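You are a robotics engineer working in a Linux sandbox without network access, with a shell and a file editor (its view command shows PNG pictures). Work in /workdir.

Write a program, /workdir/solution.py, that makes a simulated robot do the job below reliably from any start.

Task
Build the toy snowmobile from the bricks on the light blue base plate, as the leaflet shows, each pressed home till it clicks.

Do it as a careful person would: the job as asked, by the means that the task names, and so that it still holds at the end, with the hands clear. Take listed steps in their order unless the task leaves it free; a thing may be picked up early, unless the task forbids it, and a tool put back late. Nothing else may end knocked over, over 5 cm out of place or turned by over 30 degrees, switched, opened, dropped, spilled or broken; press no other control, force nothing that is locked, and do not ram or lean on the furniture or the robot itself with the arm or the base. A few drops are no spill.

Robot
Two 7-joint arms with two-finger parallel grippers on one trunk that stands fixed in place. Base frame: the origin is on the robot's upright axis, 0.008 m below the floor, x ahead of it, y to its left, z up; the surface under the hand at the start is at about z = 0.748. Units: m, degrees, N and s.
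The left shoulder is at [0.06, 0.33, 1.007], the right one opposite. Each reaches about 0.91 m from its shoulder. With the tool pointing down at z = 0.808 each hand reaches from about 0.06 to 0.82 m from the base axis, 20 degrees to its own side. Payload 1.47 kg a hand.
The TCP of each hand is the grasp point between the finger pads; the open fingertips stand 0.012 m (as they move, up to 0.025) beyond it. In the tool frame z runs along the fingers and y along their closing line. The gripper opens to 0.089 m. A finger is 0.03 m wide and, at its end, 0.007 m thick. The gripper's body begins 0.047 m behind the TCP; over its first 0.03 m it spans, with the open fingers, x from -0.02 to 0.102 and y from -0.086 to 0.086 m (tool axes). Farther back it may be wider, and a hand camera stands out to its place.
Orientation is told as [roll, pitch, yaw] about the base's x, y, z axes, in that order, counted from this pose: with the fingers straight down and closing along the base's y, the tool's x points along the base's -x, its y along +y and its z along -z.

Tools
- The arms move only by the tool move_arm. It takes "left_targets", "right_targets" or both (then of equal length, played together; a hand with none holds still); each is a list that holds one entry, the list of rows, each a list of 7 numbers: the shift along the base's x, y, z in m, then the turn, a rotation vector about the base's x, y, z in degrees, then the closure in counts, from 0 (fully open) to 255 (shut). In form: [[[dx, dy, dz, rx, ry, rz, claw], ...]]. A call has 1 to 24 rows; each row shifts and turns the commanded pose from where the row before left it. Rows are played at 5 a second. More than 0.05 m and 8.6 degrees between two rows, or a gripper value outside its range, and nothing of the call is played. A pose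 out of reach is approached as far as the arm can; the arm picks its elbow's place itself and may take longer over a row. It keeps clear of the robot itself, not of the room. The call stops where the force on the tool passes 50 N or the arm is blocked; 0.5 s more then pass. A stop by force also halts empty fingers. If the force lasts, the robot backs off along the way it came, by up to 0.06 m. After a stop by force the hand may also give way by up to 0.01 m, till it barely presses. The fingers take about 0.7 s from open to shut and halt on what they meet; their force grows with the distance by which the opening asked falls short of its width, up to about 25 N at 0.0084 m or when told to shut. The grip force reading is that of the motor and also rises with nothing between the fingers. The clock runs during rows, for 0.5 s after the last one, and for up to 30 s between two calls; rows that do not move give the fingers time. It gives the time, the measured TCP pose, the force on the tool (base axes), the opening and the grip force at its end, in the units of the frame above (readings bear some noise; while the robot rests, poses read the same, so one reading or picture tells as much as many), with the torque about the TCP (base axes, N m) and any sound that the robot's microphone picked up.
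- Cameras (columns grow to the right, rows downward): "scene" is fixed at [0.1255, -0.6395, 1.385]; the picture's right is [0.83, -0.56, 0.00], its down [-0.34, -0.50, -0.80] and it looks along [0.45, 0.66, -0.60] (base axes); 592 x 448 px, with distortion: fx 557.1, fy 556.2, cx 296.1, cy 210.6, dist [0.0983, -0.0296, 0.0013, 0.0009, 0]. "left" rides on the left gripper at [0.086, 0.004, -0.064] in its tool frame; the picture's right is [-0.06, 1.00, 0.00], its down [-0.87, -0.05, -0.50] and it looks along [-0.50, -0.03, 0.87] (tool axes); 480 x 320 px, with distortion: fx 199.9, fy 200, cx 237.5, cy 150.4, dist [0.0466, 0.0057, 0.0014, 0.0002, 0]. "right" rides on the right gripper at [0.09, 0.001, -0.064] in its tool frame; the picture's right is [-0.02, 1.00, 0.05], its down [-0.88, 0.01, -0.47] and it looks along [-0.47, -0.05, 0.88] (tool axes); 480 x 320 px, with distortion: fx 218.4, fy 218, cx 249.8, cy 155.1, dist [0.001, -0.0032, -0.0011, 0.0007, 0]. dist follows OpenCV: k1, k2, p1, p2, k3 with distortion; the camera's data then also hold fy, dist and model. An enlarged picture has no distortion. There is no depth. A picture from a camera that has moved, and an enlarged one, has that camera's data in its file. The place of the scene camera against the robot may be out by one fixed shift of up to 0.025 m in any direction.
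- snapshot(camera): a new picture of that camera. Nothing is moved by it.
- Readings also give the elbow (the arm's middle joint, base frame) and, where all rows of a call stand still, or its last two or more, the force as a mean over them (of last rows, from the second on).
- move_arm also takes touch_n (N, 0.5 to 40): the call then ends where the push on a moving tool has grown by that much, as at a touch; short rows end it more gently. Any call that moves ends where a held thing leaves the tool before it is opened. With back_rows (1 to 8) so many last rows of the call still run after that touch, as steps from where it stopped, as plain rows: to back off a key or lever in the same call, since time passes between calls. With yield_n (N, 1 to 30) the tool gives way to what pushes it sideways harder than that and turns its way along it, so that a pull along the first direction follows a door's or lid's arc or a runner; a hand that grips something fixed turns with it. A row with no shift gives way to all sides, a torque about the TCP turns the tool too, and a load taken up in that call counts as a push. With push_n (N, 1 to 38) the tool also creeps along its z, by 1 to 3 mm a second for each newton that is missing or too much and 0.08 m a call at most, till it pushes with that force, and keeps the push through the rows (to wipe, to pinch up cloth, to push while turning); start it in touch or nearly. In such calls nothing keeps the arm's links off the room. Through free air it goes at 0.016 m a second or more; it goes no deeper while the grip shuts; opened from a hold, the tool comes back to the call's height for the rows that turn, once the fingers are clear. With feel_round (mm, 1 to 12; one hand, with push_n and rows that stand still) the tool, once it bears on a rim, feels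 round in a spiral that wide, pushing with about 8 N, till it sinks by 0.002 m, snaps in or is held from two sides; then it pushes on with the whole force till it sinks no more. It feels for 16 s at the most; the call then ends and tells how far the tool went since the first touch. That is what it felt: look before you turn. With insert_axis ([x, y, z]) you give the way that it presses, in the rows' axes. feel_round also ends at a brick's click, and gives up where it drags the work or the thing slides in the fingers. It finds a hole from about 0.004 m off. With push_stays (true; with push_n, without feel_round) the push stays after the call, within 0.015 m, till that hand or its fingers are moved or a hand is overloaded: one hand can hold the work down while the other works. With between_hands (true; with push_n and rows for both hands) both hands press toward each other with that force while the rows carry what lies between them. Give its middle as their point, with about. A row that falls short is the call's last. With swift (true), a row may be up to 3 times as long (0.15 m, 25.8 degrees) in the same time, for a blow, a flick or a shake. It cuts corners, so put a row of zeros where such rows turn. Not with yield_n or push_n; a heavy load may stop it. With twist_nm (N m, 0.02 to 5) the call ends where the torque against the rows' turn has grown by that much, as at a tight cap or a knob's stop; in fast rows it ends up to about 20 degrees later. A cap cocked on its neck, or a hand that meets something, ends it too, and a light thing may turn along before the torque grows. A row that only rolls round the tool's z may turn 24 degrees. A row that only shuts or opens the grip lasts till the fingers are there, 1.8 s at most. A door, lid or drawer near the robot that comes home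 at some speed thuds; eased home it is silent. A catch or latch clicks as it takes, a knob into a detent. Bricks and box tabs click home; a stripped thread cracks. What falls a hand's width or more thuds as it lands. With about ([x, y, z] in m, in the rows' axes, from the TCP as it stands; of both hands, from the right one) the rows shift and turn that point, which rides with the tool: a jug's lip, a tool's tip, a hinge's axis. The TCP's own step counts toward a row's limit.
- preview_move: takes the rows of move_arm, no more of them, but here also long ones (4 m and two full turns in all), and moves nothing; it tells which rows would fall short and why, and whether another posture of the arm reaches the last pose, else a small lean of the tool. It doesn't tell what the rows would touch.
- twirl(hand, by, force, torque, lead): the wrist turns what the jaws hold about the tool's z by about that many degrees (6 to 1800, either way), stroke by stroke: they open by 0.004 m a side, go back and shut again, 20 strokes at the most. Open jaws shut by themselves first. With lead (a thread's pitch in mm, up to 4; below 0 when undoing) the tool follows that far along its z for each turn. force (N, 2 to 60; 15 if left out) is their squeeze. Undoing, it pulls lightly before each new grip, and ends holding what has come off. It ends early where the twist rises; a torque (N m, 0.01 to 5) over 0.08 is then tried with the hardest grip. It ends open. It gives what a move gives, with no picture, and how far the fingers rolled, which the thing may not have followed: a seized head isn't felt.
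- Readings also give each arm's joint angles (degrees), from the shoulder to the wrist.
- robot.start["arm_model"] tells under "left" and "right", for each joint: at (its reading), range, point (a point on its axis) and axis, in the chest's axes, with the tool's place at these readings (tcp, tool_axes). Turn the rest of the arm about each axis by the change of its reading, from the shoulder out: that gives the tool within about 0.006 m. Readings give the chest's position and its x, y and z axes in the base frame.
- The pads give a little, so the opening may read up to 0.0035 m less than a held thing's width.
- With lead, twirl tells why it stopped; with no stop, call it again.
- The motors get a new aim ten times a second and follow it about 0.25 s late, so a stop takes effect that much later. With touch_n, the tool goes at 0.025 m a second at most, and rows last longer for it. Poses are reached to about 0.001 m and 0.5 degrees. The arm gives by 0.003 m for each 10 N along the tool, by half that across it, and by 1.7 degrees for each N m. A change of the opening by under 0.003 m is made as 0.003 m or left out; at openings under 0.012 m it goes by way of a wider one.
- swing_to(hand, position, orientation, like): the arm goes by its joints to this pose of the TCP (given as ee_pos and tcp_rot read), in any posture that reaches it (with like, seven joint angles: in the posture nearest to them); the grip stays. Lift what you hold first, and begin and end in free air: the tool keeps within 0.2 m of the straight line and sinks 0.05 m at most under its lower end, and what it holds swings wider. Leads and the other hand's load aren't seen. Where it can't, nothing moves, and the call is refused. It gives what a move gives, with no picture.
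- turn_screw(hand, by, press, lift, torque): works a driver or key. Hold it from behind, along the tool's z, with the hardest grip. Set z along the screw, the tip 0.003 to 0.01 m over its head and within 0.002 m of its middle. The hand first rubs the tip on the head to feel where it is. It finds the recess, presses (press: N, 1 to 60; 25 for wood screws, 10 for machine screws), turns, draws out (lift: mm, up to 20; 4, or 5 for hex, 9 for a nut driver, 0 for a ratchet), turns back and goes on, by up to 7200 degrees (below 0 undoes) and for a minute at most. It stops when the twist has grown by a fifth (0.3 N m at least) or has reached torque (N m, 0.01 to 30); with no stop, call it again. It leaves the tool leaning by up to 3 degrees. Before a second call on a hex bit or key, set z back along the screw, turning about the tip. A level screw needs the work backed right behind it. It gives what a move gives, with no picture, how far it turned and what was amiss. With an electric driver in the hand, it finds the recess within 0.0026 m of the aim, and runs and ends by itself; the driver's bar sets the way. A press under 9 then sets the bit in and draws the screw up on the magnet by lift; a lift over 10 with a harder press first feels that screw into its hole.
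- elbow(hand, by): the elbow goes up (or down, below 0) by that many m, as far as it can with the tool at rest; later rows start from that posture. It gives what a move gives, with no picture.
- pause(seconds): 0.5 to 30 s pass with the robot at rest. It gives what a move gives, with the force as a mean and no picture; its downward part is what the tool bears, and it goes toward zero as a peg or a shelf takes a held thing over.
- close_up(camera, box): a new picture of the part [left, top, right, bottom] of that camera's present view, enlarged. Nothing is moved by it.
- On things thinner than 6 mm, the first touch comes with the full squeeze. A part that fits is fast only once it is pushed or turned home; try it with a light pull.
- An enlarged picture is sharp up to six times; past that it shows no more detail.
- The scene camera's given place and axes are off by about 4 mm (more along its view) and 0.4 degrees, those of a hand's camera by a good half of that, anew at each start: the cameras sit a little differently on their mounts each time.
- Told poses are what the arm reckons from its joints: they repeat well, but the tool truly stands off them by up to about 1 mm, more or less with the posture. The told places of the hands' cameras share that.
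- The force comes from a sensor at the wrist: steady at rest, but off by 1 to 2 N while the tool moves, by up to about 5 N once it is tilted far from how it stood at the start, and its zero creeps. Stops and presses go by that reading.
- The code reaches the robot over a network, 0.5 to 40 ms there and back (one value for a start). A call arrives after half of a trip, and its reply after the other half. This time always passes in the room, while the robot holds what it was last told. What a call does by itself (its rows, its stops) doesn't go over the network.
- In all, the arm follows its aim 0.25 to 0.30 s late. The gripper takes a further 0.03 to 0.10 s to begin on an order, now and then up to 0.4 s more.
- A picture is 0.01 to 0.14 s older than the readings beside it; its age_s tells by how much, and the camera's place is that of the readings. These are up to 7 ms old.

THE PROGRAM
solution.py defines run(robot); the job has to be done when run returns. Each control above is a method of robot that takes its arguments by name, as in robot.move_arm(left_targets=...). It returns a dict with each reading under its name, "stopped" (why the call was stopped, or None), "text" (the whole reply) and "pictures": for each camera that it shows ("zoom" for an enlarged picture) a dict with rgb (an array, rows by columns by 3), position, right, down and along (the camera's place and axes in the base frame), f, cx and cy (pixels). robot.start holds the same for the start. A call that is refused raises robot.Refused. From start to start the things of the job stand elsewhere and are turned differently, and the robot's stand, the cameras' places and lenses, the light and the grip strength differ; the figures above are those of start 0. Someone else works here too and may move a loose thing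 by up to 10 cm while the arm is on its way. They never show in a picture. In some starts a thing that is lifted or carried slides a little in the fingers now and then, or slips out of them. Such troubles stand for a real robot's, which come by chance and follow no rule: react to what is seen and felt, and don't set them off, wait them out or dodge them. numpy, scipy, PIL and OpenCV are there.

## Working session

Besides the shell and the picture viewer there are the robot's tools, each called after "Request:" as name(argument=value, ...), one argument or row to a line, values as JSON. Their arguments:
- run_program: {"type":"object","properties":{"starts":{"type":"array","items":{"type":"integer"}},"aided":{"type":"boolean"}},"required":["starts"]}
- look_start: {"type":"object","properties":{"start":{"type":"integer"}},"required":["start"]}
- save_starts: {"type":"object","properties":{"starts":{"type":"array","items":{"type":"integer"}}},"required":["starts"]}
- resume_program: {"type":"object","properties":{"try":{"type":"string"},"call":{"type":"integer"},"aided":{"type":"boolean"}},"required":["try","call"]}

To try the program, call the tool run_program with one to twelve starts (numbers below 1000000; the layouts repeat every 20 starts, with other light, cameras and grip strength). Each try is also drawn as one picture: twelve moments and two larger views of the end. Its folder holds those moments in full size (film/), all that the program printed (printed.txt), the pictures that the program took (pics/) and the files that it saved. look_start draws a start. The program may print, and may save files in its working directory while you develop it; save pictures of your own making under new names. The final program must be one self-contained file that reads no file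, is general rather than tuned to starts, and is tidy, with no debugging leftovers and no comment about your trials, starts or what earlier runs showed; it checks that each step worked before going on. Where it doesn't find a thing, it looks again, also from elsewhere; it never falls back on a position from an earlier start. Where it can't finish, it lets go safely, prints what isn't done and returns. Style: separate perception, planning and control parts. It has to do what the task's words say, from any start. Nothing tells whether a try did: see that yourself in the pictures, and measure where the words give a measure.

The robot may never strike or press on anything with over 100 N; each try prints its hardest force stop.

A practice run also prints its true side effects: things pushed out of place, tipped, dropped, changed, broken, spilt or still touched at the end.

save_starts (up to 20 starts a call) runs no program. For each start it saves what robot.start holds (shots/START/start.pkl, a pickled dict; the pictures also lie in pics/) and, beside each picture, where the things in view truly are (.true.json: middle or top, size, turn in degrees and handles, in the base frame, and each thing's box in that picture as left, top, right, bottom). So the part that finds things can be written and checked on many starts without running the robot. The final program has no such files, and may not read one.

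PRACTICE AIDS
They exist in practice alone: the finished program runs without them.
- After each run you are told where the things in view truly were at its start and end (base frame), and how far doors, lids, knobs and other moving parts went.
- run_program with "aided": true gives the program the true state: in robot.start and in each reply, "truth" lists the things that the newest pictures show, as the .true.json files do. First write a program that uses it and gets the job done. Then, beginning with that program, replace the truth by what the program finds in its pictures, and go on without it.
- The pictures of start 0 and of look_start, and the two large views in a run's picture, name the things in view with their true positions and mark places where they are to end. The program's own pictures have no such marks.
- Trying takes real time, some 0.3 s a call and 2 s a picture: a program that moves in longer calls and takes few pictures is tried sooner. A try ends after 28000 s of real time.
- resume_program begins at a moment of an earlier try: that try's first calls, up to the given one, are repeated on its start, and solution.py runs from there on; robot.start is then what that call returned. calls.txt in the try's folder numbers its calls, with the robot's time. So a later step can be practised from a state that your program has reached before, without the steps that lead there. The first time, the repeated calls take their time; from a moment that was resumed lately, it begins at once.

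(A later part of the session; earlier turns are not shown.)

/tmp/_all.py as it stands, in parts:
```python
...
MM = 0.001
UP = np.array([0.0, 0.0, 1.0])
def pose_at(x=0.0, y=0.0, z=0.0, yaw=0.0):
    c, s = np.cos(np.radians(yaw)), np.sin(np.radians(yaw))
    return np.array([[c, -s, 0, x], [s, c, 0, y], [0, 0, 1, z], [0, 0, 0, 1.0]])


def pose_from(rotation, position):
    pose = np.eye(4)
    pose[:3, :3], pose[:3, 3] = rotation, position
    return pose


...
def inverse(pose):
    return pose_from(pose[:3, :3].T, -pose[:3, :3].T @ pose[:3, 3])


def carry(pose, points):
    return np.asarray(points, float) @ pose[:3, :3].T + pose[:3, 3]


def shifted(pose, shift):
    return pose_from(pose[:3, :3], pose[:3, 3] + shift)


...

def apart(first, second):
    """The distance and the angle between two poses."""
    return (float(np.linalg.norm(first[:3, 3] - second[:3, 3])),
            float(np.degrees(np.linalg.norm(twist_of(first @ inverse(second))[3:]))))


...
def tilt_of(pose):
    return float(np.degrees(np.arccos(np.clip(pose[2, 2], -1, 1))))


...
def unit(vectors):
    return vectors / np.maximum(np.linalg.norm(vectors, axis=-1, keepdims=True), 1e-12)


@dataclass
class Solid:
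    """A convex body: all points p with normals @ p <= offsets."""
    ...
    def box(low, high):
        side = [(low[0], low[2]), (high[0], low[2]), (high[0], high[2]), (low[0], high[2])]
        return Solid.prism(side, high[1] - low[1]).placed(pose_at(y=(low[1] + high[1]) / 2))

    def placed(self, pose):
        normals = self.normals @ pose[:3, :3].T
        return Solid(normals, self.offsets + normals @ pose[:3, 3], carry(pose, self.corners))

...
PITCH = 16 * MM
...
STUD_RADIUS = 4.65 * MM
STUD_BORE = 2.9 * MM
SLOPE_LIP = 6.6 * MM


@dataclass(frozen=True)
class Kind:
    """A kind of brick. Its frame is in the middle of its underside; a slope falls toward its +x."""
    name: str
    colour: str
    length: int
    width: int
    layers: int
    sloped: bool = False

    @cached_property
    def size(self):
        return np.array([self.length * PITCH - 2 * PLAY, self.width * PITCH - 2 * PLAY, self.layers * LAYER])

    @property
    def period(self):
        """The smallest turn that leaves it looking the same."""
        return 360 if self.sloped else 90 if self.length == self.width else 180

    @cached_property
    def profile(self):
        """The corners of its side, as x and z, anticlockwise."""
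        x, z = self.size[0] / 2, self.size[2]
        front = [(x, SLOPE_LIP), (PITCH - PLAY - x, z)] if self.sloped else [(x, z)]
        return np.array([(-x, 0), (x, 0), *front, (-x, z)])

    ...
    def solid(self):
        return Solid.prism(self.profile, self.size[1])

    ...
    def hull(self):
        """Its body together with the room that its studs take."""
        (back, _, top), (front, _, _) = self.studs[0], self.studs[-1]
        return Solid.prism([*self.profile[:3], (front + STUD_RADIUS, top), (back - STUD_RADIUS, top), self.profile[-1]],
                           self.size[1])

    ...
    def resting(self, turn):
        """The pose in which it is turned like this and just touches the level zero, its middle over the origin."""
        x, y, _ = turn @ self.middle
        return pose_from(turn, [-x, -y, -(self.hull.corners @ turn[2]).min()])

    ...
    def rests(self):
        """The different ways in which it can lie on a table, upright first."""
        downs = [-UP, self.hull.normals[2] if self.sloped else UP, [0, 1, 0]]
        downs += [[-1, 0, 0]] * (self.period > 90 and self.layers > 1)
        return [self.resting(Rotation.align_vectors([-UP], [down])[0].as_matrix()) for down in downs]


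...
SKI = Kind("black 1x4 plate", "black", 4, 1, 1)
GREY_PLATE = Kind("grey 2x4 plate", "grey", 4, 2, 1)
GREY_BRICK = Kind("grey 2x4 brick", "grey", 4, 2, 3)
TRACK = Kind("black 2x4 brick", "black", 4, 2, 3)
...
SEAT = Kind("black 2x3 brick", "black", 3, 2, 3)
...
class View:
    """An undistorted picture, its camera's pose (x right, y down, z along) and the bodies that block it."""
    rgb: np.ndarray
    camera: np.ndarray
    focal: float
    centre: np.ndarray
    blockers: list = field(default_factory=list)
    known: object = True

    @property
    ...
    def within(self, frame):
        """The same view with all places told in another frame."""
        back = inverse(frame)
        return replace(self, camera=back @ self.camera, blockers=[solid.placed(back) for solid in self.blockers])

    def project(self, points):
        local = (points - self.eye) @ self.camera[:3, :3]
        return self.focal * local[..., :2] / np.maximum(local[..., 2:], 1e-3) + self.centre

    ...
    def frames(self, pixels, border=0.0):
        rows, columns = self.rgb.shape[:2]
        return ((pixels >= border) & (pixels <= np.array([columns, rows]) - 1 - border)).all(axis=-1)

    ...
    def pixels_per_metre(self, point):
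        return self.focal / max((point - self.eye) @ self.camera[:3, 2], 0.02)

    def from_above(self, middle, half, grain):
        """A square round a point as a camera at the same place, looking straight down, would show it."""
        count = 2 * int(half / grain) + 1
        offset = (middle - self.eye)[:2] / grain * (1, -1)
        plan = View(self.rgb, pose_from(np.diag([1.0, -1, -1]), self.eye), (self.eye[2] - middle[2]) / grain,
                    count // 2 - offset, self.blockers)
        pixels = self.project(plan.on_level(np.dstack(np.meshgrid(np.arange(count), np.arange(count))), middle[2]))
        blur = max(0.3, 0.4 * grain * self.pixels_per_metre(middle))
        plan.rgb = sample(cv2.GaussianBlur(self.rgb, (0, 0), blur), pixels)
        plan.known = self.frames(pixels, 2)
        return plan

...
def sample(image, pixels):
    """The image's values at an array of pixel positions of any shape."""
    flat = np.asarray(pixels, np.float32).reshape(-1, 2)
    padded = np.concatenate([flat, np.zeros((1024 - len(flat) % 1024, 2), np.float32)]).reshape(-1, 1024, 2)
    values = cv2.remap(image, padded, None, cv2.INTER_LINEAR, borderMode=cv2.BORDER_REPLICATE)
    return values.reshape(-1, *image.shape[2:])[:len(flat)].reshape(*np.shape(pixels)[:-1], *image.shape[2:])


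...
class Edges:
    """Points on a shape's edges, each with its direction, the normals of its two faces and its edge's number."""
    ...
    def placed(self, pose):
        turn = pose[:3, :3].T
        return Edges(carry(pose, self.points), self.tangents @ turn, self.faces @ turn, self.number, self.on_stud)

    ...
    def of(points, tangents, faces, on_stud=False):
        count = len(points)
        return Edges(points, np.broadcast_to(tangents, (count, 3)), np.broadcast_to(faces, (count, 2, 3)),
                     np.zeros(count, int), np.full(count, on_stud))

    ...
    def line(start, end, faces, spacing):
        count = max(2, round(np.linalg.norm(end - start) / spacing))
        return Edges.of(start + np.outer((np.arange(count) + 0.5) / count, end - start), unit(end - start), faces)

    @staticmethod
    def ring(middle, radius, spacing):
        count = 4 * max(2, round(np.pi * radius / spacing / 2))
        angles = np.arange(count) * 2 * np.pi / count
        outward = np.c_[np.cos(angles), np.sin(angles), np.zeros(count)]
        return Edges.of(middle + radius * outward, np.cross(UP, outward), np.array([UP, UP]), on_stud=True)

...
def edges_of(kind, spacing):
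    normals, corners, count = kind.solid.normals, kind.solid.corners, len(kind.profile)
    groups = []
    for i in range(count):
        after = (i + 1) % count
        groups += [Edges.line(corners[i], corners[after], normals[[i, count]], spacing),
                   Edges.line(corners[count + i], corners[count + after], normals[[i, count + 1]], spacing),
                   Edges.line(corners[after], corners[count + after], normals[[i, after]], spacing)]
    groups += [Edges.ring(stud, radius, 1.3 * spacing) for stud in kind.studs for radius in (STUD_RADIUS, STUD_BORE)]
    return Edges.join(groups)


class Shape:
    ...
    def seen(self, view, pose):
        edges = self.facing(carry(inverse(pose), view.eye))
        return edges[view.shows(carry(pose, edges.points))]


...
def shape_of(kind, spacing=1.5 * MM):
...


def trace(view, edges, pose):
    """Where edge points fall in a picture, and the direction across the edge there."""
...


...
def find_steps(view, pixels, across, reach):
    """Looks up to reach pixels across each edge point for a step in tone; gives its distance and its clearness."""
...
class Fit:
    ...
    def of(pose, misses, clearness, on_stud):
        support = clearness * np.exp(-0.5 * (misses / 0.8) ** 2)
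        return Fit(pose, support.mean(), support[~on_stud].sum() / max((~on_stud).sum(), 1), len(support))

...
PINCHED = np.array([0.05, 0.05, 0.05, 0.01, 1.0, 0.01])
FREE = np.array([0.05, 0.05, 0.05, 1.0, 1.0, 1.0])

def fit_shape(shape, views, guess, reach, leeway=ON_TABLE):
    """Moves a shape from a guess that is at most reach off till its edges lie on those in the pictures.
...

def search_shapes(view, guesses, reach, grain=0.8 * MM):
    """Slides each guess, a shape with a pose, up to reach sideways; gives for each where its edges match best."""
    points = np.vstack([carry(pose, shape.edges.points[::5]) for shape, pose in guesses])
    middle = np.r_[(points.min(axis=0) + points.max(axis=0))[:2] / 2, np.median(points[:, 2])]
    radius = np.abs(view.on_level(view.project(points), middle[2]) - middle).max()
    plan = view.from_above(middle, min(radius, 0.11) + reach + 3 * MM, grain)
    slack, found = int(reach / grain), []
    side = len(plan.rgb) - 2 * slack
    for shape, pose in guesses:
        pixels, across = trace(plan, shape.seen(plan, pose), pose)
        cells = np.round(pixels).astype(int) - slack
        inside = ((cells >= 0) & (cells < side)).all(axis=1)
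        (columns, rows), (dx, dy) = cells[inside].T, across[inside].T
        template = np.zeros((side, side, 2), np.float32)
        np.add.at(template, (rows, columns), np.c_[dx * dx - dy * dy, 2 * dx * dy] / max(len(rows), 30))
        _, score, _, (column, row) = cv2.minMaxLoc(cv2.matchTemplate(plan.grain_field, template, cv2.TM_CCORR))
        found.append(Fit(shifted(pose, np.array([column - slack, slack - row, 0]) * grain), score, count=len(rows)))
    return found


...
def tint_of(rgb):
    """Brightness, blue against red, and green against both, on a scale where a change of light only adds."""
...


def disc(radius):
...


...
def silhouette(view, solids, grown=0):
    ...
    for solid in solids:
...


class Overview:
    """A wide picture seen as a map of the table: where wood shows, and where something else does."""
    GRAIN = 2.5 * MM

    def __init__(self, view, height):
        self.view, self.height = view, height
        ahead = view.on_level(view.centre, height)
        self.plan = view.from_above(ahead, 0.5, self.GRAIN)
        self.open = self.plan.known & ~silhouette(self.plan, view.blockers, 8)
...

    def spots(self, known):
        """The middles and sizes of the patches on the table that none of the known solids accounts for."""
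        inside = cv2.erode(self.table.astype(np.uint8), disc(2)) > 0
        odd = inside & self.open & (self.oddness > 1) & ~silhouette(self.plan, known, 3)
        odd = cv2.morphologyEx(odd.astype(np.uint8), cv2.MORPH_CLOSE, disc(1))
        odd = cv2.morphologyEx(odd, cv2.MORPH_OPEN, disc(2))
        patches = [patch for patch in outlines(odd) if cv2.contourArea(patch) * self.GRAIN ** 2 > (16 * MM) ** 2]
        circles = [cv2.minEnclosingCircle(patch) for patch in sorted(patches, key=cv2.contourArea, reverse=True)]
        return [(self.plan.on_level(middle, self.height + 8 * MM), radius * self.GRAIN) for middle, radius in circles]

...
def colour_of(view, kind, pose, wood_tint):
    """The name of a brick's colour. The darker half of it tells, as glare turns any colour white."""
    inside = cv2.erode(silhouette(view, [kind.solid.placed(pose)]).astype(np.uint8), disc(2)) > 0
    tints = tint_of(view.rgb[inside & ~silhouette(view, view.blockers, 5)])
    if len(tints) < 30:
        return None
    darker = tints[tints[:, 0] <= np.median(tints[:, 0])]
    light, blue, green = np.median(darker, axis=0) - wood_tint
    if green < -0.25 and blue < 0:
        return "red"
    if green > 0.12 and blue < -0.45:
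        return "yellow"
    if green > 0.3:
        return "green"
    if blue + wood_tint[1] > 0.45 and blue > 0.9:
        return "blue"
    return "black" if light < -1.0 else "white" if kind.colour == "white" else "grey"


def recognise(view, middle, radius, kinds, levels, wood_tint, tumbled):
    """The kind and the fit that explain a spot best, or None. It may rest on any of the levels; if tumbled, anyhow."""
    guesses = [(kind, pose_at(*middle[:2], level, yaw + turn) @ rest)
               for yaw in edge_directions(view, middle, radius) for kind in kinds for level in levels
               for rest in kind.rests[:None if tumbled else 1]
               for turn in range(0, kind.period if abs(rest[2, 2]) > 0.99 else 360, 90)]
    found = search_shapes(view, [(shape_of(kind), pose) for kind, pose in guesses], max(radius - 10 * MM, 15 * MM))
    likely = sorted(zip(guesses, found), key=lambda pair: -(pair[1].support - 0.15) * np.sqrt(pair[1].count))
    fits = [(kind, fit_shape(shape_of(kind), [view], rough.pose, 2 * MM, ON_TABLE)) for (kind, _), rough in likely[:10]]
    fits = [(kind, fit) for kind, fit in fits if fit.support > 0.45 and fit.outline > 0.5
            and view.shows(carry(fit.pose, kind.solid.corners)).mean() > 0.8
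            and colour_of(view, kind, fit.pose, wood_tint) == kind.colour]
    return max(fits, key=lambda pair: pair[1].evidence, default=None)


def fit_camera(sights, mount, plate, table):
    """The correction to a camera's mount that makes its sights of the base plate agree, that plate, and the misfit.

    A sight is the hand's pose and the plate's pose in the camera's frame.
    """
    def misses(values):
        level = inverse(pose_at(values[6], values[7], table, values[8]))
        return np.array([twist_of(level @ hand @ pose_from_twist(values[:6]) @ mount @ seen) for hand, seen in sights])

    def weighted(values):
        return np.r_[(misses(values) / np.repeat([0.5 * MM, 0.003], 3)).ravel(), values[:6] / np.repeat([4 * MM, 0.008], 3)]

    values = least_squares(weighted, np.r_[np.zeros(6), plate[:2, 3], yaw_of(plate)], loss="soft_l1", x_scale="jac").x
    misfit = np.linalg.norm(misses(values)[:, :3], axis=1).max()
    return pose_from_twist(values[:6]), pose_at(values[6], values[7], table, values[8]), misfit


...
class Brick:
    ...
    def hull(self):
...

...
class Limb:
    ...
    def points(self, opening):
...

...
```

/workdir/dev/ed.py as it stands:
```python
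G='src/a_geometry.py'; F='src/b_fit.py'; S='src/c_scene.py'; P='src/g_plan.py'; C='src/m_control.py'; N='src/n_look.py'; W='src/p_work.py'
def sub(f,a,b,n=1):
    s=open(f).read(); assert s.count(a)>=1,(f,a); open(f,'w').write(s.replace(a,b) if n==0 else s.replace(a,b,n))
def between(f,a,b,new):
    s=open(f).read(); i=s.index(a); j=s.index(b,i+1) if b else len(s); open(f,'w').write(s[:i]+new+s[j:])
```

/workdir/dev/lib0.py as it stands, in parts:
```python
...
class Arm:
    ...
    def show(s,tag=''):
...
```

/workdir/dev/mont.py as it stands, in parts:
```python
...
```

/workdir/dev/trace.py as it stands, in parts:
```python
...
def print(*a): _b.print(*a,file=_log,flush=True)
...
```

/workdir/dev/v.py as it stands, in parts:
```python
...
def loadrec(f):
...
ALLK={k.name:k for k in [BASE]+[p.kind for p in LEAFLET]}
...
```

View /workdir/pics/a.png

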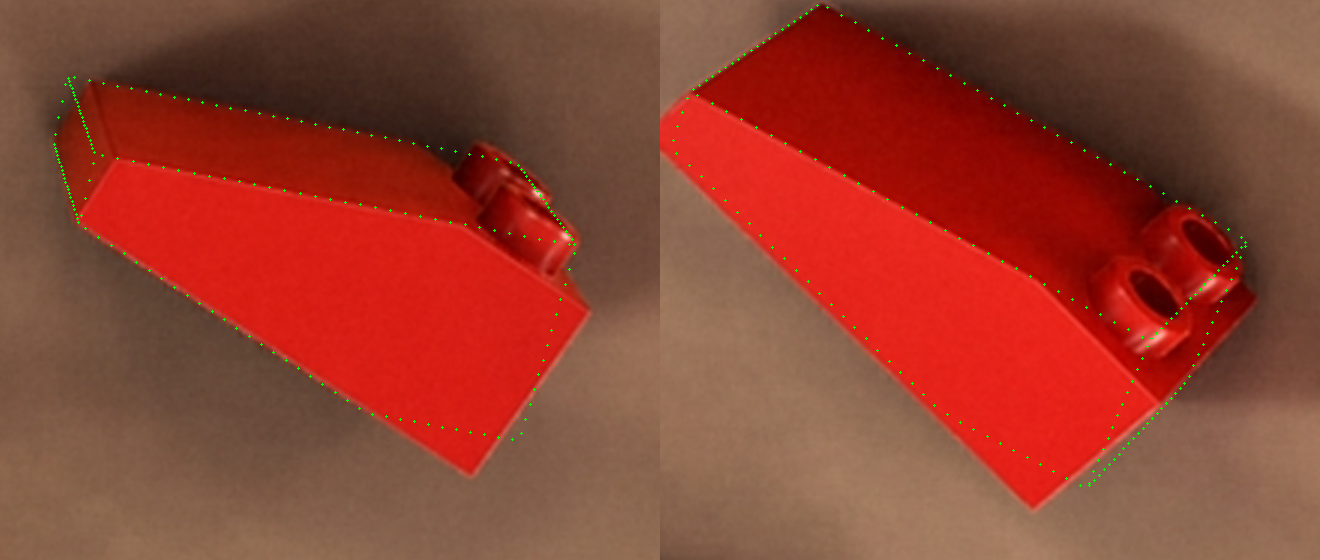

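```bash
cd /workdir && python3 - <<'E'
exec(open('dev/ed.py').read())
sub(G,'''def apart(first''','''def turned_up(direction):
    """The least turn that makes a direction point up."""
    return pose_from(Rotation.align_vectors([UP], [direction])[0].as_matrix(), np.zeros(3))


def apart(first''')
sub(G,'''SLOPE_LIP = 6.6 * MM
''','''SLOPE_LIP = 6.6 * MM
WALL = 3 * MM
TUBE_RADII = (6.5 * MM, 4.7 * MM)
PIN_RADIUS = 3 * MM
''')
between(G,'''        downs = [-UP, self.hull''','''

BASE =''','''        downs = [-UP, self.hull.normals[2] if self.sloped else UP, [0, 1, 0]]
        downs += [[-1, 0, 0]] * (self.period > 90 and self.layers > 1) + [[0, -1, 0]] * self.sloped
        return [self.resting(turned_up(-np.array(down))[:3, :3]) for down in downs]
''')
sub(G,'''    @cached_property
    def skin(self):
        return self.hull''','''    @cached_property
    def mouth(self):
        """The corners of the opening in its underside."""
        return np.array([(1, 1, 0), (-1, 1, 0), (-1, -1, 0), (1, -1, 0)]) * (self.size / 2 - WALL)

    @cached_property
    def skin(self):
        return self.hull''')
sub(G,''')



# ---''',''')


# ---''')
sub(F,'''    def ring(middle, radius, spacing):''','''    def ring(middle, radius, spacing, face, free=False):
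        """The rim of a round end that faces this way; that of a free-standing one also shows from the side."""''')
sub(F,'''        return Edges.of(middle + radius * outward, np.cross(UP, outward), np.array([UP, UP]), on_stud=True)''',
'''        faces = np.stack(np.broadcast_arrays(face, outward), axis=1) if free else face
        return Edges.of(middle + radius * outward, np.cross(UP, outward), faces, on_stud=True)''')
sub(F,'''    groups += [Edges.ring(stud, radius, 1.3 * spacing) for stud in kind.studs for radius in (STUD_RADIUS, STUD_BORE)]
''','''    groups += [Edges.ring(stud, radius, 1.3 * spacing, UP, radius == STUD_RADIUS)
               for stud in kind.studs for radius in (STUD_RADIUS, STUD_BORE)]
    if kind != BASE:
        groups += [Edges.line(kind.mouth[i - 1], kind.mouth[i], -UP, spacing) for i in range(4)]
        groups += [Edges.ring([(i - kind.length / 2) * PITCH, 0, 0], radius, 1.3 * spacing, -UP)
                   for i in range(1, kind.length) for radius in (TUBE_RADII if kind.width > 1 else [PIN_RADIUS])]
''')
sub(F,'''        plan.known = self.frames(pixels, 2)
''','''        plan.known = self.frames(pixels, 2) & (sample(np.ones(self.rgb.shape[:2], np.float32) * self.known, pixels) > 0.5)
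''')
sub(F,'''    """An undistorted picture, its camera's pose (x right, y down, z along) and the bodies that block it."""''',
'''    """An undistorted picture, its camera's pose (x right, y down, z along), what blocks it, and the pixels to search."""''')
sub(F,'''@dataclass
class Fit:''','''def support_of(misses, clearness):
    return clearness * np.exp(-0.5 * (misses / 0.8) ** 2)


@dataclass
class Fit:''')
sub(F,'''        support = clearness * np.exp(-0.5 * (misses / 0.8) ** 2)
        return Fit''','''        support = support_of(misses, clearness)
        return Fit''')
sub(F,'''def search_shapes(''','''def weigh_edges(shape, view, pose):
    """The edge points of a shape, about in this pose, that ought to show, and for each how well its edge does show."""
    pose = fit_shape(shape, [view], pose, MM, SNUG).pose
    edges = shape.seen(view, pose)
    support = support_of(*find_steps(view, *trace(view, edges, pose), 1.5)) if len(edges) else np.zeros(0)
    return edges.placed(pose), np.bincount(edges.number, support)[edges.number] / np.bincount(edges.number)[edges.number]


def search_shapes(''')
sub(F,'''FREE = np''','''SNUG = np.array([0.3 * MM, 0.3 * MM, 0.3 * MM, 0.003, 0.003, 0.003])
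FREE = np''')
sub(S,'''    def spots(self, known):
        """The middles and sizes of the patches on the table that none of the known solids accounts for."""
        inside = cv2.erode(self.table.astype(np.uint8), disc(2)) > 0
        odd = inside & self.open & (self.oddness > 1) & ~silhouette(self.plan, known, 3)
''','''    def spots(self, known, covered=np.zeros((0, 3))):
        """The middles and sizes of the patches that no known solid accounts for, or where points of one are covered."""
        inside = cv2.erode(self.table.astype(np.uint8), disc(2)) > 0
        odd = inside & self.open & (self.oddness > 1) & ~silhouette(self.plan, known, 3) | dots(self.plan, covered, 2)
''')
sub(S,'''class Overview:''','''def dots(view, points, radius):
    mask = np.zeros(view.rgb.shape[:2], np.uint8)
    for pixel in np.round(view.project(points)).astype(int).tolist():
        cv2.circle(mask, pixel, int(radius), 1, cv2.FILLED)
    return mask > 0


class Overview:''')
sub(S,'''    tints = tint_of(view.rgb[inside & ~silhouette(view, view.blockers, 5)])''','''    if carry(inverse(pose), view.eye)[2] < 0:
        inside &= ~silhouette(view, [Solid.box(kind.mouth[2], kind.mouth[0]).placed(pose)])
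    tints = tint_of(view.rgb[inside & ~silhouette(view, view.blockers, 5)])''')
between(S,'''def recognise(''','''    found = search_shapes''','''def recognise(view, middle, radius, kinds, table, wood_tint):
    """The kind and the fit that explain a spot best as a brick that lies on the table on any of its faces, or None."""
    guesses = [(kind, pose_at(*middle[:2], table, yaw + turn) @ rest)
               for yaw in edge_directions(view, middle, radius) for kind in kinds for rest in kind.rests
               for turn in range(0, kind.period if abs(rest[2, 2]) > 0.99 else 360, 90)]
''')
sub(S,'likely[:10]','likely[:16]')
sub(S,'''def fit_camera(''','''def covered_studs(shape, view, pose):
    """Points on the studs of a shape that ought to show in a picture, but do not."""
    edges, support = weigh_edges(shape, view, pose)
    return edges.points[edges.on_stud & (support < 0.35)]


def unexplained(view, known):
    """The view with the fingers, and all edges that some known shapes with their poses explain, left out of searches."""
    explained = silhouette(view, view.blockers, 5)
    for shape, pose in known:
        edges, support = weigh_edges(shape, view, pose)
        explained |= dots(view, edges.points[support > 0.6], 2 * MM * view.pixels_per_metre(pose[:3, 3]))
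    return replace(view, blockers=[], known=~explained)


def search_any_way(view, kind, middle, reach, heights):
    """Rough poses, the likeliest first, of a brick that is turned anyhow and has its middle at one of these heights."""
    rises, angles = np.linspace(-1, 1, 240), np.arange(240) * 137.508 % 360
    sides = [carry(pose_at(yaw=angle), [np.sqrt(1 - rise ** 2), 0, rise])
             for rise, angle in zip(rises, angles) if angle < kind.period or abs(rise) == 1]
    frame = shifted(inverse(turned_up(view.eye - middle)), middle)
    guesses = [(shape_of(kind, 2.5 * MM), pose_at(z=(height - middle[2]) / frame[2, 2], yaw=roll) @ turn)
               for turn in (turned_up(side) @ pose_at(*-kind.middle) for side in sides)
               for height in heights for roll in np.linspace(0, 360, 16 + 8 * kind.length, endpoint=False)]
    found = search_shapes(view.within(frame), guesses, reach, 1.3 * MM)
    return [frame @ fit.pose for fit in sorted(found, key=lambda fit: -(fit.support - 0.08) * np.sqrt(fit.count))]


def fit_in_space(shape, views, guess):
    """The fit to all views of a shape whose pose is right for the first one, but for its distance."""
    ray = unit(guess[:3, 3] - views[0].eye)
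    guesses = [(shape, shifted(guess, step * MM * ray)) for step in range(-30, 31, 2)]
    scores = np.sum([[fit.support for fit in search_shapes(view, guesses, MM)] for view in views[1:]], axis=0)
    pose = fit_shape(shape, views, guesses[scores.argmax()][1], 2 * MM, FREE).pose
    fits = [fit_shape(shape, [view], pose, 0.7 * MM, SNUG) for view in views]
    support, outline = np.average([(fit.support, fit.outline) for fit in fits], 0, [fit.count + 1 for fit in fits])
    return Fit(pose, support, outline, sum(fit.count for fit in fits))


def find_stray(views, kind, middle, reach, heights, known, wood_tint):
    """Fits of a brick that may lie anyhow near a point, also on or against the known shapes, seen from several sides."""
    shape, fits = shape_of(kind), []
    for first in range(2):
        order = views[first:] + views[:first]
        rough = search_any_way(unexplained(order[0], known), kind, middle, reach, heights)
        flat = [fit_shape(shape, order[:1], pose, 2.5 * MM, LOOSE) for pose in rough[:60]]
        flat = [fit for fit in flat if colour_of(order[0], kind, fit.pose, wood_tint) == kind.colour]
        fits += [fit_in_space(shape, order, fit.pose) for fit in sorted(flat, key=lambda fit: -fit.evidence)[:12]]
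    return [fit for fit in fits if fit.support > 0.45 and fit.outline > 0.45]


def fit_camera(''')
sub(F,'''FREE = np''','''LOOSE = np.array([0.01, 0.01, 0.01, 0.2, 0.2, 0.2])
FREE = np''')
E
cat > dev/t_rec.py <<'E'
exec(open('dev/v.py').read())
import re
for run in sys.argv[1:]:
  for d_ in sorted(glob.glob(f'runs/{run}*')):
    same=0
    for l in open(d_+'/log.txt'):
        m=re.match(r'rec#(\d+) ',l)
        if not m: continue
        v,d=loadrec(f'{d_}/rec{int(m[1]):03d}.pkl')
        r=recognise(v,d['middle'],d['radius'],[ALLK[k] for k in d['kinds']],np.ravel(d['levels'])[0],d['wood'])
        old=re.search(r"\('([^']*)', '\[([^\]]*)\] \[([^\]]*)\] (.*)'\)",l)
        if (old is None)==(r is None) and (r is None or (old[1]==r[0].name and np.linalg.norm(np.array(old[2].split(),float)-r[1].pose[:3,3]*1000)<1 and tilt_of(r[1].pose)<5)): same+=1; continue
        print(d_[5:],m[1],old and (old[1],old[4]),'->',r and f'{r[0].name} {np.round(r[1].pose[:3,3]*1000)} tilt {tilt_of(r[1].pose):.0f} s{r[1].support:.2f} o{r[1].outline:.2f} n{r[1].count}')
    print(d_,'same',same)
E
python3 dev/t_rec.py 025 & python3 dev/t_rec.py 020 021_start21 021_start22 021_start29 > /tmp/o2; wait; cat /tmp/o2
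```

```text
025_start21 15 ('black 2x4 brick', 's0.83 o0.83 n194') -> grey 2x4 brick [599. 134. 755.] tilt 180 s0.89 o0.85 n412
025_start21 16 ('red 2x6 plate', 's0.91 o0.91 n242') -> red 2x6 plate [659. 367. 743.] tilt 180 s0.90 o0.88 n576
025_start21 17 ('black 2x4 brick', 's0.73 o0.73 n228') -> black 2x4 brick [ 429. -123.  755.] tilt 180 s0.76 o0.69 n446
025_start21 19 ('red 2x3 slope', 's0.58 o0.58 n157') -> red 2x3 slope [623. 224. 748.] tilt 90 s0.72 o0.78 n246
025_start21 21 ('black 1x4 plate', 's0.84 o0.84 n168') -> black 1x4 plate [422. 372. 743.] tilt 180 s0.86 o0.85 n280
025_start21 23 ('red 2x2 plate', 's0.91 o0.87 n209') -> grey 2x4 plate [ 519. -221.  743.] tilt 180 s0.94 o0.92 n394
025_start21 24 ('black 2x4 brick', 's0.86 o0.86 n228') -> black 2x4 brick [ 428. -123.  755.] tilt 180 s0.89 o0.87 n446
025_start21 26 ('black 2x3 brick', 's0.83 o0.83 n198') -> black 2x3 brick [ 412. -252.  755.] tilt 180 s0.86 o0.85 n360
025_start21 28 ('black 2x4 brick', 's0.93 o0.93 n194') -> grey 2x4 brick [599. 134. 755.] tilt 180 s0.95 o0.94 n412
025_start21 29 ('red 2x6 plate', 's0.82 o0.82 n267') -> red 2x6 plate [658. 367. 743.] tilt 180 s0.90 o0.87 n601
025_start21 30 ('red 2x3 slope', 's0.56 o0.56 n182') -> red 2x3 slope [622. 224. 748.] tilt 90 s0.71 o0.75 n236
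025_start21 34 ('black 2x3 brick', 's0.82 o0.82 n147') -> red 2x2 plate [553. 119. 748.] tilt 90 s0.72 o0.67 n212
025_start21 35 ('grey 2x4 plate', 's0.98 o0.98 n126') -> grey 2x4 plate [ 519. -221.  743.] tilt 180 s0.98 o0.98 n344
025_start21 37 ('black 2x4 brick', 's0.85 o0.85 n228') -> grey 2x4 brick [599. 134. 755.] tilt 180 s0.89 o0.86 n446
025_start21 38 ('red 2x6 plate', 's0.87 o0.87 n242') -> red 2x6 plate [658. 367. 743.] tilt 180 s0.91 o0.89 n576
025_start21 39 None -> red 2x3 slope [622. 224. 748.] tilt 90 s0.72 o0.79 n221
025_start21 41 ('black 1x4 plate', 's0.79 o0.79 n104') -> black 1x4 plate [422. 372. 743.] tilt 180 s0.77 o0.75 n216
025_start21 45 ('grey 2x4 plate', 's0.80 o0.80 n201') -> grey 2x4 plate [ 519. -220.  743.] tilt 180 s0.89 o0.86 n419
025_start21 48 ('red 2x6 plate', 's0.65 o0.65 n242') -> red 2x6 plate [658. 367. 743.] tilt 180 s0.84 o0.78 n576
025_start21 49 ('red 2x2 brick', 's0.62 o0.62 n68') -> red 2x3 slope [622. 224. 748.] tilt 90 s0.78 o0.80 n97
runs/025_start21 same 12
runs/020_start20 same 18
runs/020_start26 same 17
runs/021_start21 same 28
runs/021_start22 same 28
runs/021_start29 same 14
```

```bash
cd /workdir && python3 - <<'E'
exec(open('dev/ed.py').read())
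between(G,'''        downs = [-UP, self.hull''','''        return [self.resting(turned''','''        downs = [-UP, self.hull.normals[2] if self.sloped else UP] + [[0, 1, 0]] * (self.layers >= self.width)
        downs += [[-1, 0, 0]] * (self.period > 90 and self.layers > 1) + [[0, -1, 0]] * self.sloped
''')
exec(open('dev/v.py').read())
for n in (15,28,34,37,17,24,26,21,41,35,45):
    v,d=loadrec(f'runs/025_start21/rec{n:03d}.pkl')
    for k in (GREY_BRICK,TRACK,SEAT,SKI,GREY_PLATE):
        r=recognise(v,d['middle'],d['radius'],[k],d['levels'][0],d['wood'])
        if r and r[1].support>0.7:
            pose=r[1].pose
            inside = cv2.erode(silhouette(v, [k.solid.placed(pose)]).astype(np.uint8), disc(2)) > 0
            inside &= ~silhouette(v, [Solid.box(k.mouth[2], k.mouth[0]).placed(pose)])
            t=tint_of(v.rgb[inside])[:,0]-d['wood'][0]
            print(n,k.name,round(r[1].support,2),np.round(np.percentile(t,[10,25,50,75,90]),2)); break
E
```

```text
15 grey 2x4 brick 0.89 [-0.92 -0.66 -0.45  0.36  0.41]
28 grey 2x4 brick 0.95 [-0.82 -0.5   0.19  0.22  0.25]
37 grey 2x4 brick 0.89 [-1.02 -0.67 -0.19  0.44  0.53]
17 black 2x4 brick 0.76 [-1.8  -1.7  -1.55  0.16  0.55]
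24 black 2x4 brick 0.89 [-1.57 -1.49 -1.39 -1.28 -0.94]
26 black 2x3 brick 0.86 [-1.27 -1.21 -1.14 -0.99 -0.78]
21 black 1x4 plate 0.86 [-1.58 -1.37 -1.02 -0.95 -0.68]
41 black 1x4 plate 0.77 [-1.28 -1.22 -1.18 -1.13 -0.79]
35 grey 2x4 plate 0.98 [0.47 0.48 0.49 0.5  0.52]
45 grey 2x4 plate 0.89 [-0.58  0.37  0.39  0.41  0.44]
```

```bash
cd /workdir && ls && ls runs | tail -20 && wc -l src/* dev/*.py && cat dev/mk.sh && cat src/a_geometry.py
```

```text
__pycache__
dev
keep
pics
runs
shots
solution.py
src
start0
018_start20
018_start26
018_start38
019_start20
019_start26
019_start38
020_start20
020_start26
021_start21
021_start22
021_start23
021_start24
021_start25
021_start27
021_start28
021_start29
022_start24
023_start21
024_start21
025_start21
   325 src/a_geometry.py
   334 src/b_fit.py
   258 src/c_scene.py
   436 src/g_plan.py
   193 src/m_control.py
   284 src/n_look.py
   303 src/p_work.py
     5 dev/ed.py
    62 dev/exp_common.py
    43 dev/give.py
    21 dev/leafall.py
    44 dev/lib0.py
    14 dev/mont.py
     7 dev/offs.py
    19 dev/presses.py
    17 dev/rect_leaf.py
    16 dev/sum.py
    19 dev/t1.py
    15 dev/t_plan.py
    14 dev/t_rec.py
    27 dev/t_scene.py
    94 dev/trace.py
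    35 dev/v.py
    16 dev/worlds.py
    19 dev/x.py
  2620 total
#!/bin/bash
# builds a development solution.py: sources + named dev files + stdin
cd /workdir; cat src/[a-y]_*.py "$@" - > solution.py; python3 -m py_compile solution.py
"""Builds the leaflet's toy snowmobile on the light blue base plate.

Parts of this file: geometry and the model, perception, planning, control, and the job that ties them together.
Lengths are in metres, angles in degrees, poses are 4 x 4 matrices in the robot's base frame.
"""
from collections import Counter
from dataclasses import dataclass, field, replace
from functools import cached_property, lru_cache
from itertools import islice, product

import cv2
import numpy as np
from scipy.optimize import least_squares, linear_sum_assignment
from scipy.spatial.transform import Rotation

# ---------------------------------------------------------------------------------------------------------------
# Geometry
# ---------------------------------------------------------------------------------------------------------------

MM = 0.001
UP = np.array([0.0, 0.0, 1.0])


def pose_at(x=0.0, y=0.0, z=0.0, yaw=0.0):
    c, s = np.cos(np.radians(yaw)), np.sin(np.radians(yaw))
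    return np.array([[c, -s, 0, x], [s, c, 0, y], [0, 0, 1, z], [0, 0, 0, 1.0]])


def pose_from(rotation, position):
    pose = np.eye(4)
    pose[:3, :3], pose[:3, 3] = rotation, position
    return pose


def pose_from_twist(twist):
    """The pose for a shift and a rotation vector in radians."""
    return pose_from(cv2.Rodrigues(np.asarray(twist[3:], float))[0], twist[:3])


def twist_of(pose):
    return np.r_[pose[:3, 3], Rotation.from_matrix(pose[:3, :3]).as_rotvec()]


def inverse(pose):
    return pose_from(pose[:3, :3].T, -pose[:3, :3].T @ pose[:3, 3])


def carry(pose, points):
    return np.asarray(points, float) @ pose[:3, :3].T + pose[:3, 3]


def shifted(pose, shift):
    return pose_from(pose[:3, :3], pose[:3, 3] + shift)


def nudged(pose, twist):
    """The pose shifted, and turned about its own origin, by a twist along the axes of the base frame."""
    return pose_from(pose_from_twist(twist)[:3, :3] @ pose[:3, :3], pose[:3, 3] + twist[:3])


def nudge_to(goal, pose):
    """The twist by which a pose has to be nudged to become the goal."""
    return np.r_[goal[:3, 3] - pose[:3, 3], twist_of(goal @ inverse(pose))[3:]]


def leaning(angle):
    """A turn about y; a hand that leans by more than zero lifts its camera."""
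    return pose_from_twist([0, 0, 0, 0, np.radians(angle), 0])


def turned_up(direction):
    """The least turn that makes a direction point up."""
    return pose_from(Rotation.align_vectors([UP], [direction])[0].as_matrix(), np.zeros(3))


def apart(first, second):
    """The distance and the angle between two poses."""
    return (float(np.linalg.norm(first[:3, 3] - second[:3, 3])),
            float(np.degrees(np.linalg.norm(twist_of(first @ inverse(second))[3:]))))


def yaw_of(pose):
    return float(np.degrees(np.arctan2(pose[1, 0] - pose[0, 1], pose[0, 0] + pose[1, 1])))


def levelled(pose):
    return pose_at(*pose[:3, 3], yaw_of(pose))


def tilt_of(pose):
    return float(np.degrees(np.arccos(np.clip(pose[2, 2], -1, 1))))


def wrap(angle, period=360.0):
    return (angle + period / 2) % period - period / 2


def unit(vectors):
    return vectors / np.maximum(np.linalg.norm(vectors, axis=-1, keepdims=True), 1e-12)


@dataclass
class Solid:
    """A convex body: all points p with normals @ p <= offsets."""
    normals: np.ndarray
    offsets: np.ndarray
    corners: np.ndarray

    @staticmethod
    def prism(profile, width):
        """The body with this side, given as x and z anticlockwise, and this width along y."""
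        along = unit(np.roll(profile, -1, axis=0) - np.asarray(profile, float))
        normals = np.vstack([np.c_[along[:, 1], np.zeros(len(along)), -along[:, 0]], [0, 1, 0], [0, -1, 0]])
        corners = np.array([[x, side * width / 2, z] for side in (1, -1) for x, z in profile])
        return Solid(normals, (corners @ normals.T).max(axis=0), corners)

    @staticmethod
    def box(low, high):
        side = [(low[0], low[2]), (high[0], low[2]), (high[0], high[2]), (low[0], high[2])]
        return Solid.prism(side, high[1] - low[1]).placed(pose_at(y=(low[1] + high[1]) / 2))

    def placed(self, pose):
        normals = self.normals @ pose[:3, :3].T
        return Solid(normals, self.offsets + normals @ pose[:3, 3], carry(pose, self.corners))

    def grown(self, margin):
        return Solid(self.normals, self.offsets + margin, self.corners)

    def skin(self, spacing):
        """Points all over the box that bounds the body."""
        low, high = self.corners.min(axis=0), self.corners.max(axis=0)
        lines = [np.linspace(a, b, int(np.ceil((b - a) / spacing)) + 1) for a, b in zip(low, high)]
        points = np.stack(np.meshgrid(*lines), axis=-1).reshape(-1, 3)
        return points[(np.isclose(points, low) | np.isclose(points, high)).any(axis=1)]

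    def gap(self, points):
        """How far each point is outside at least; below zero it is inside."""
        return (points @ self.normals.T - self.offsets).max(axis=-1)

    def hides(self, points, eye, grown=0.0):
        """Tells for each point whether the line of sight from the eye to it passes through the body."""
        room = self.offsets + grown - points @ self.normals.T
        rate = (eye - points) @ self.normals.T
        rate = np.where(np.abs(rate) < 1e-12, 1e-12, rate)
        cut = room / rate
        return np.where(rate < 0, cut, 0).max(axis=1).clip(0) < np.where(rate > 0, cut, 1).min(axis=1).clip(None, 1)


# ---------------------------------------------------------------------------------------------------------------
# The bricks and the leaflet's model
# ---------------------------------------------------------------------------------------------------------------

PITCH = 16 * MM
LAYER = 6.4 * MM
PLAY = 0.2 * MM
STUD_HEIGHT = 4.2 * MM
STUD_RADIUS = 4.65 * MM
STUD_BORE = 2.9 * MM
SLOPE_LIP = 6.6 * MM
WALL = 3 * MM
TUBE_RADII = (6.5 * MM, 4.7 * MM)
PIN_RADIUS = 3 * MM


@dataclass(frozen=True)
class Kind:
    """A kind of brick. Its frame is in the middle of its underside; a slope falls toward its +x."""
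    name: str
    colour: str
    length: int
    width: int
    layers: int
    sloped: bool = False

    @cached_property
    def size(self):
        return np.array([self.length * PITCH - 2 * PLAY, self.width * PITCH - 2 * PLAY, self.layers * LAYER])

    @property
    def period(self):
        """The smallest turn that leaves it looking the same."""
        return 360 if self.sloped else 90 if self.length == self.width else 180

    @cached_property
    def profile(self):
        """The corners of its side, as x and z, anticlockwise."""
        x, z = self.size[0] / 2, self.size[2]
        front = [(x, SLOPE_LIP), (PITCH - PLAY - x, z)] if self.sloped else [(x, z)]
        return np.array([(-x, 0), (x, 0), *front, (-x, z)])

    @cached_property
    def studs(self):
        """The middles of the studs' tops."""
        return np.array([[(i + 0.5 - self.length / 2) * PITCH, (j + 0.5 - self.width / 2) * PITCH,
                          self.size[2] + STUD_HEIGHT]
                         for i in range(1 if self.sloped else self.length) for j in range(self.width)])

    @cached_property
    def solid(self):
        return Solid.prism(self.profile, self.size[1])

    @cached_property
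    def hull(self):
        """Its body together with the room that its studs take."""
        (back, _, top), (front, _, _) = self.studs[0], self.studs[-1]
        return Solid.prism([*self.profile[:3], (front + STUD_RADIUS, top), (back - STUD_RADIUS, top), self.profile[-1]],
                           self.size[1])

    @cached_property
    def mouth(self):
        """The corners of the opening in its underside."""
        return np.array([(1, 1, 0), (-1, 1, 0), (-1, -1, 0), (1, -1, 0)]) * (self.size / 2 - WALL)

    @cached_property
    def skin(self):
        points = self.hull.skin(8 * MM)
        return np.vstack([self.hull.corners, points[self.hull.gap(points) < 3 * MM]])

    @cached_property
    def middle(self):
        """About where its weight acts."""
        return np.array([-0.1 * self.size[0] * self.sloped, 0, self.size[2] / 2 + 1.7 * MM])

    def astray(self, off):
        """How far its worst hole is beside its stud when it has this pose in the frame of its seat."""
        holes = np.array([(x, y, 0) for x in (1, -1) for y in (1, -1)]) * (self.size - PITCH) / 2
        return np.linalg.norm((carry(off, holes) - holes)[:, :2], axis=1).max()

    def resting(self, turn):
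        """The pose in which it is turned like this and just touches the level zero, its middle over the origin."""
        x, y, _ = turn @ self.middle
        return pose_from(turn, [-x, -y, -(self.hull.corners @ turn[2]).min()])

    @cached_property
    def rests(self):
        """The different ways in which it can lie on a table, upright first."""
        downs = [-UP, self.hull.normals[2] if self.sloped else UP] + [[0, 1, 0]] * (self.layers >= self.width)
        downs += [[-1, 0, 0]] * (self.period > 90 and self.layers > 1) + [[0, -1, 0]] * self.sloped
        return [self.resting(turned_up(-np.array(down))[:3, :3]) for down in downs]


BASE = Kind("light blue base plate", "blue", 10, 6, 1)
SKI = Kind("black 1x4 plate", "black", 4, 1, 1)
GREY_PLATE = Kind("grey 2x4 plate", "grey", 4, 2, 1)
GREY_BRICK = Kind("grey 2x4 brick", "grey", 4, 2, 3)
TRACK = Kind("black 2x4 brick", "black", 4, 2, 3)
SHORT_DECK = Kind("red 2x2 plate", "red", 2, 2, 1)
LONG_DECK = Kind("red 2x6 plate", "red", 6, 2, 1)
HOOD = Kind("red 2x3 slope", "red", 3, 2, 3, sloped=True)
ENGINE = Kind("red 2x2 brick", "red", 2, 2, 3)
SEAT = Kind("black 2x3 brick", "black", 3, 2, 3)
RIDER = Kind("green 2x2 brick", "green", 2, 2, 3)
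SCREEN = Kind("white 2x2 slope", "white", 2, 2, 3, sloped=True)
HELMET = Kind("yellow 2x2 brick", "yellow", 2, 2, 3)


@dataclass(frozen=True)
class Place:
    """Where the leaflet puts a brick: its middle in studs from the base plate's corner, and its layer above it."""
    step: int
    kind: Kind
    column: float
    row: float
    layer: int
    turn: float = 0.0

    @cached_property
    def pose(self):
        return pose_at((self.column - BASE.length / 2) * PITCH, (self.row - BASE.width / 2) * PITCH,
                       (self.layer + 1) * LAYER, self.turn)


LEAFLET = (
    Place(2, SKI, 8, 1.5, 0), Place(2, SKI, 8, 4.5, 0),
    Place(3, GREY_PLATE, 3, 3, 0),
    Place(4, GREY_BRICK, 7, 3, 1, turn=90), Place(4, TRACK, 3, 3, 1),
    Place(5, SHORT_DECK, 2, 3, 4), Place(5, LONG_DECK, 6, 3, 4),
    Place(6, HOOD, 7.5, 3, 5), Place(6, ENGINE, 5, 3, 5), Place(6, SEAT, 2.5, 3, 5),
    Place(7, RIDER, 3, 3, 8), Place(7, SCREEN, 6, 3, 8),
    Place(8, HELMET, 3, 3, 11),
)


# ---------------------------------------------------------------------------------------------------------------
# The hand. Its frame is at the TCP, with z up and the camera toward -x when it points down; it closes along y.
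# ---------------------------------------------------------------------------------------------------------------

WIDEST = 88.7 * MM
FINGER_WIDTH = 30 * MM


def tip_depth(opening):
    """How far the fingertips stand beyond the TCP; they swing on links as they close."""
    openings, depths = [0, 16, 26, 37, 47, 61, 75, 89], [24.1, 24.9, 24.8, 24.2, 23.0, 20.5, 16.9, 12.0]
    return np.interp(opening / MM, openings, depths) * MM


def hand_on(frame, lean, opening):
    """The hand that leans like this and has the lowest point of its fingertips on a frame's level, about at its origin."""
    corner = np.sign(lean) * FINGER_WIDTH / 2
    return (frame @ pose_at(np.clip(1 - abs(lean) / 45, -0.3, 0.4) * corner) @ leaning(lean)
            @ pose_at(-corner, 0, tip_depth(opening)))


def drawn_off(hand, distance):
    """The hand raised as steeply as it can be without moving along its closing line."""
    return shifted(hand, distance * unit(UP - hand[2, 1] * hand[:3, 1]))


def finger_solids(opening):
    tip, solids = -tip_depth(opening), []
    for half, thick, low, high in MM * np.array([(15, 7, 0, 12), (15, 13, 12, 38), (13, 25, 36, 55), (8, 45, 50, 70)]):
        finger = Solid.box([-half, opening / 2, tip + low], [half, opening / 2 + thick, tip + high])
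        solids += [finger, finger.placed(pose_at(yaw=180))]
    return solids


@lru_cache(maxsize=None)
def hand_points(opening, eye):
    """Points on the fingers, the palm, the wrist and the housing of the camera at eye."""
    boxes = MM * np.array([[(-27, -58, 45), (27, 58, 100)], [(-45, -53, 100), (37, 53, 155)],
                           [(30, -20, 82), (57, 20, 120)], [(-40, -40, 155), (40, 40, 300)]])
    camera = Solid.box(np.add(eye, MM * np.array([-22, -15, -7])), np.add(eye, MM * np.array([13, 15, 32])))
    return np.vstack([solid.skin(8 * MM) for solid in finger_solids(opening)] + [camera.skin(12 * MM)]
                     + [Solid.box(*box).skin(25 * MM) for box in boxes])
```

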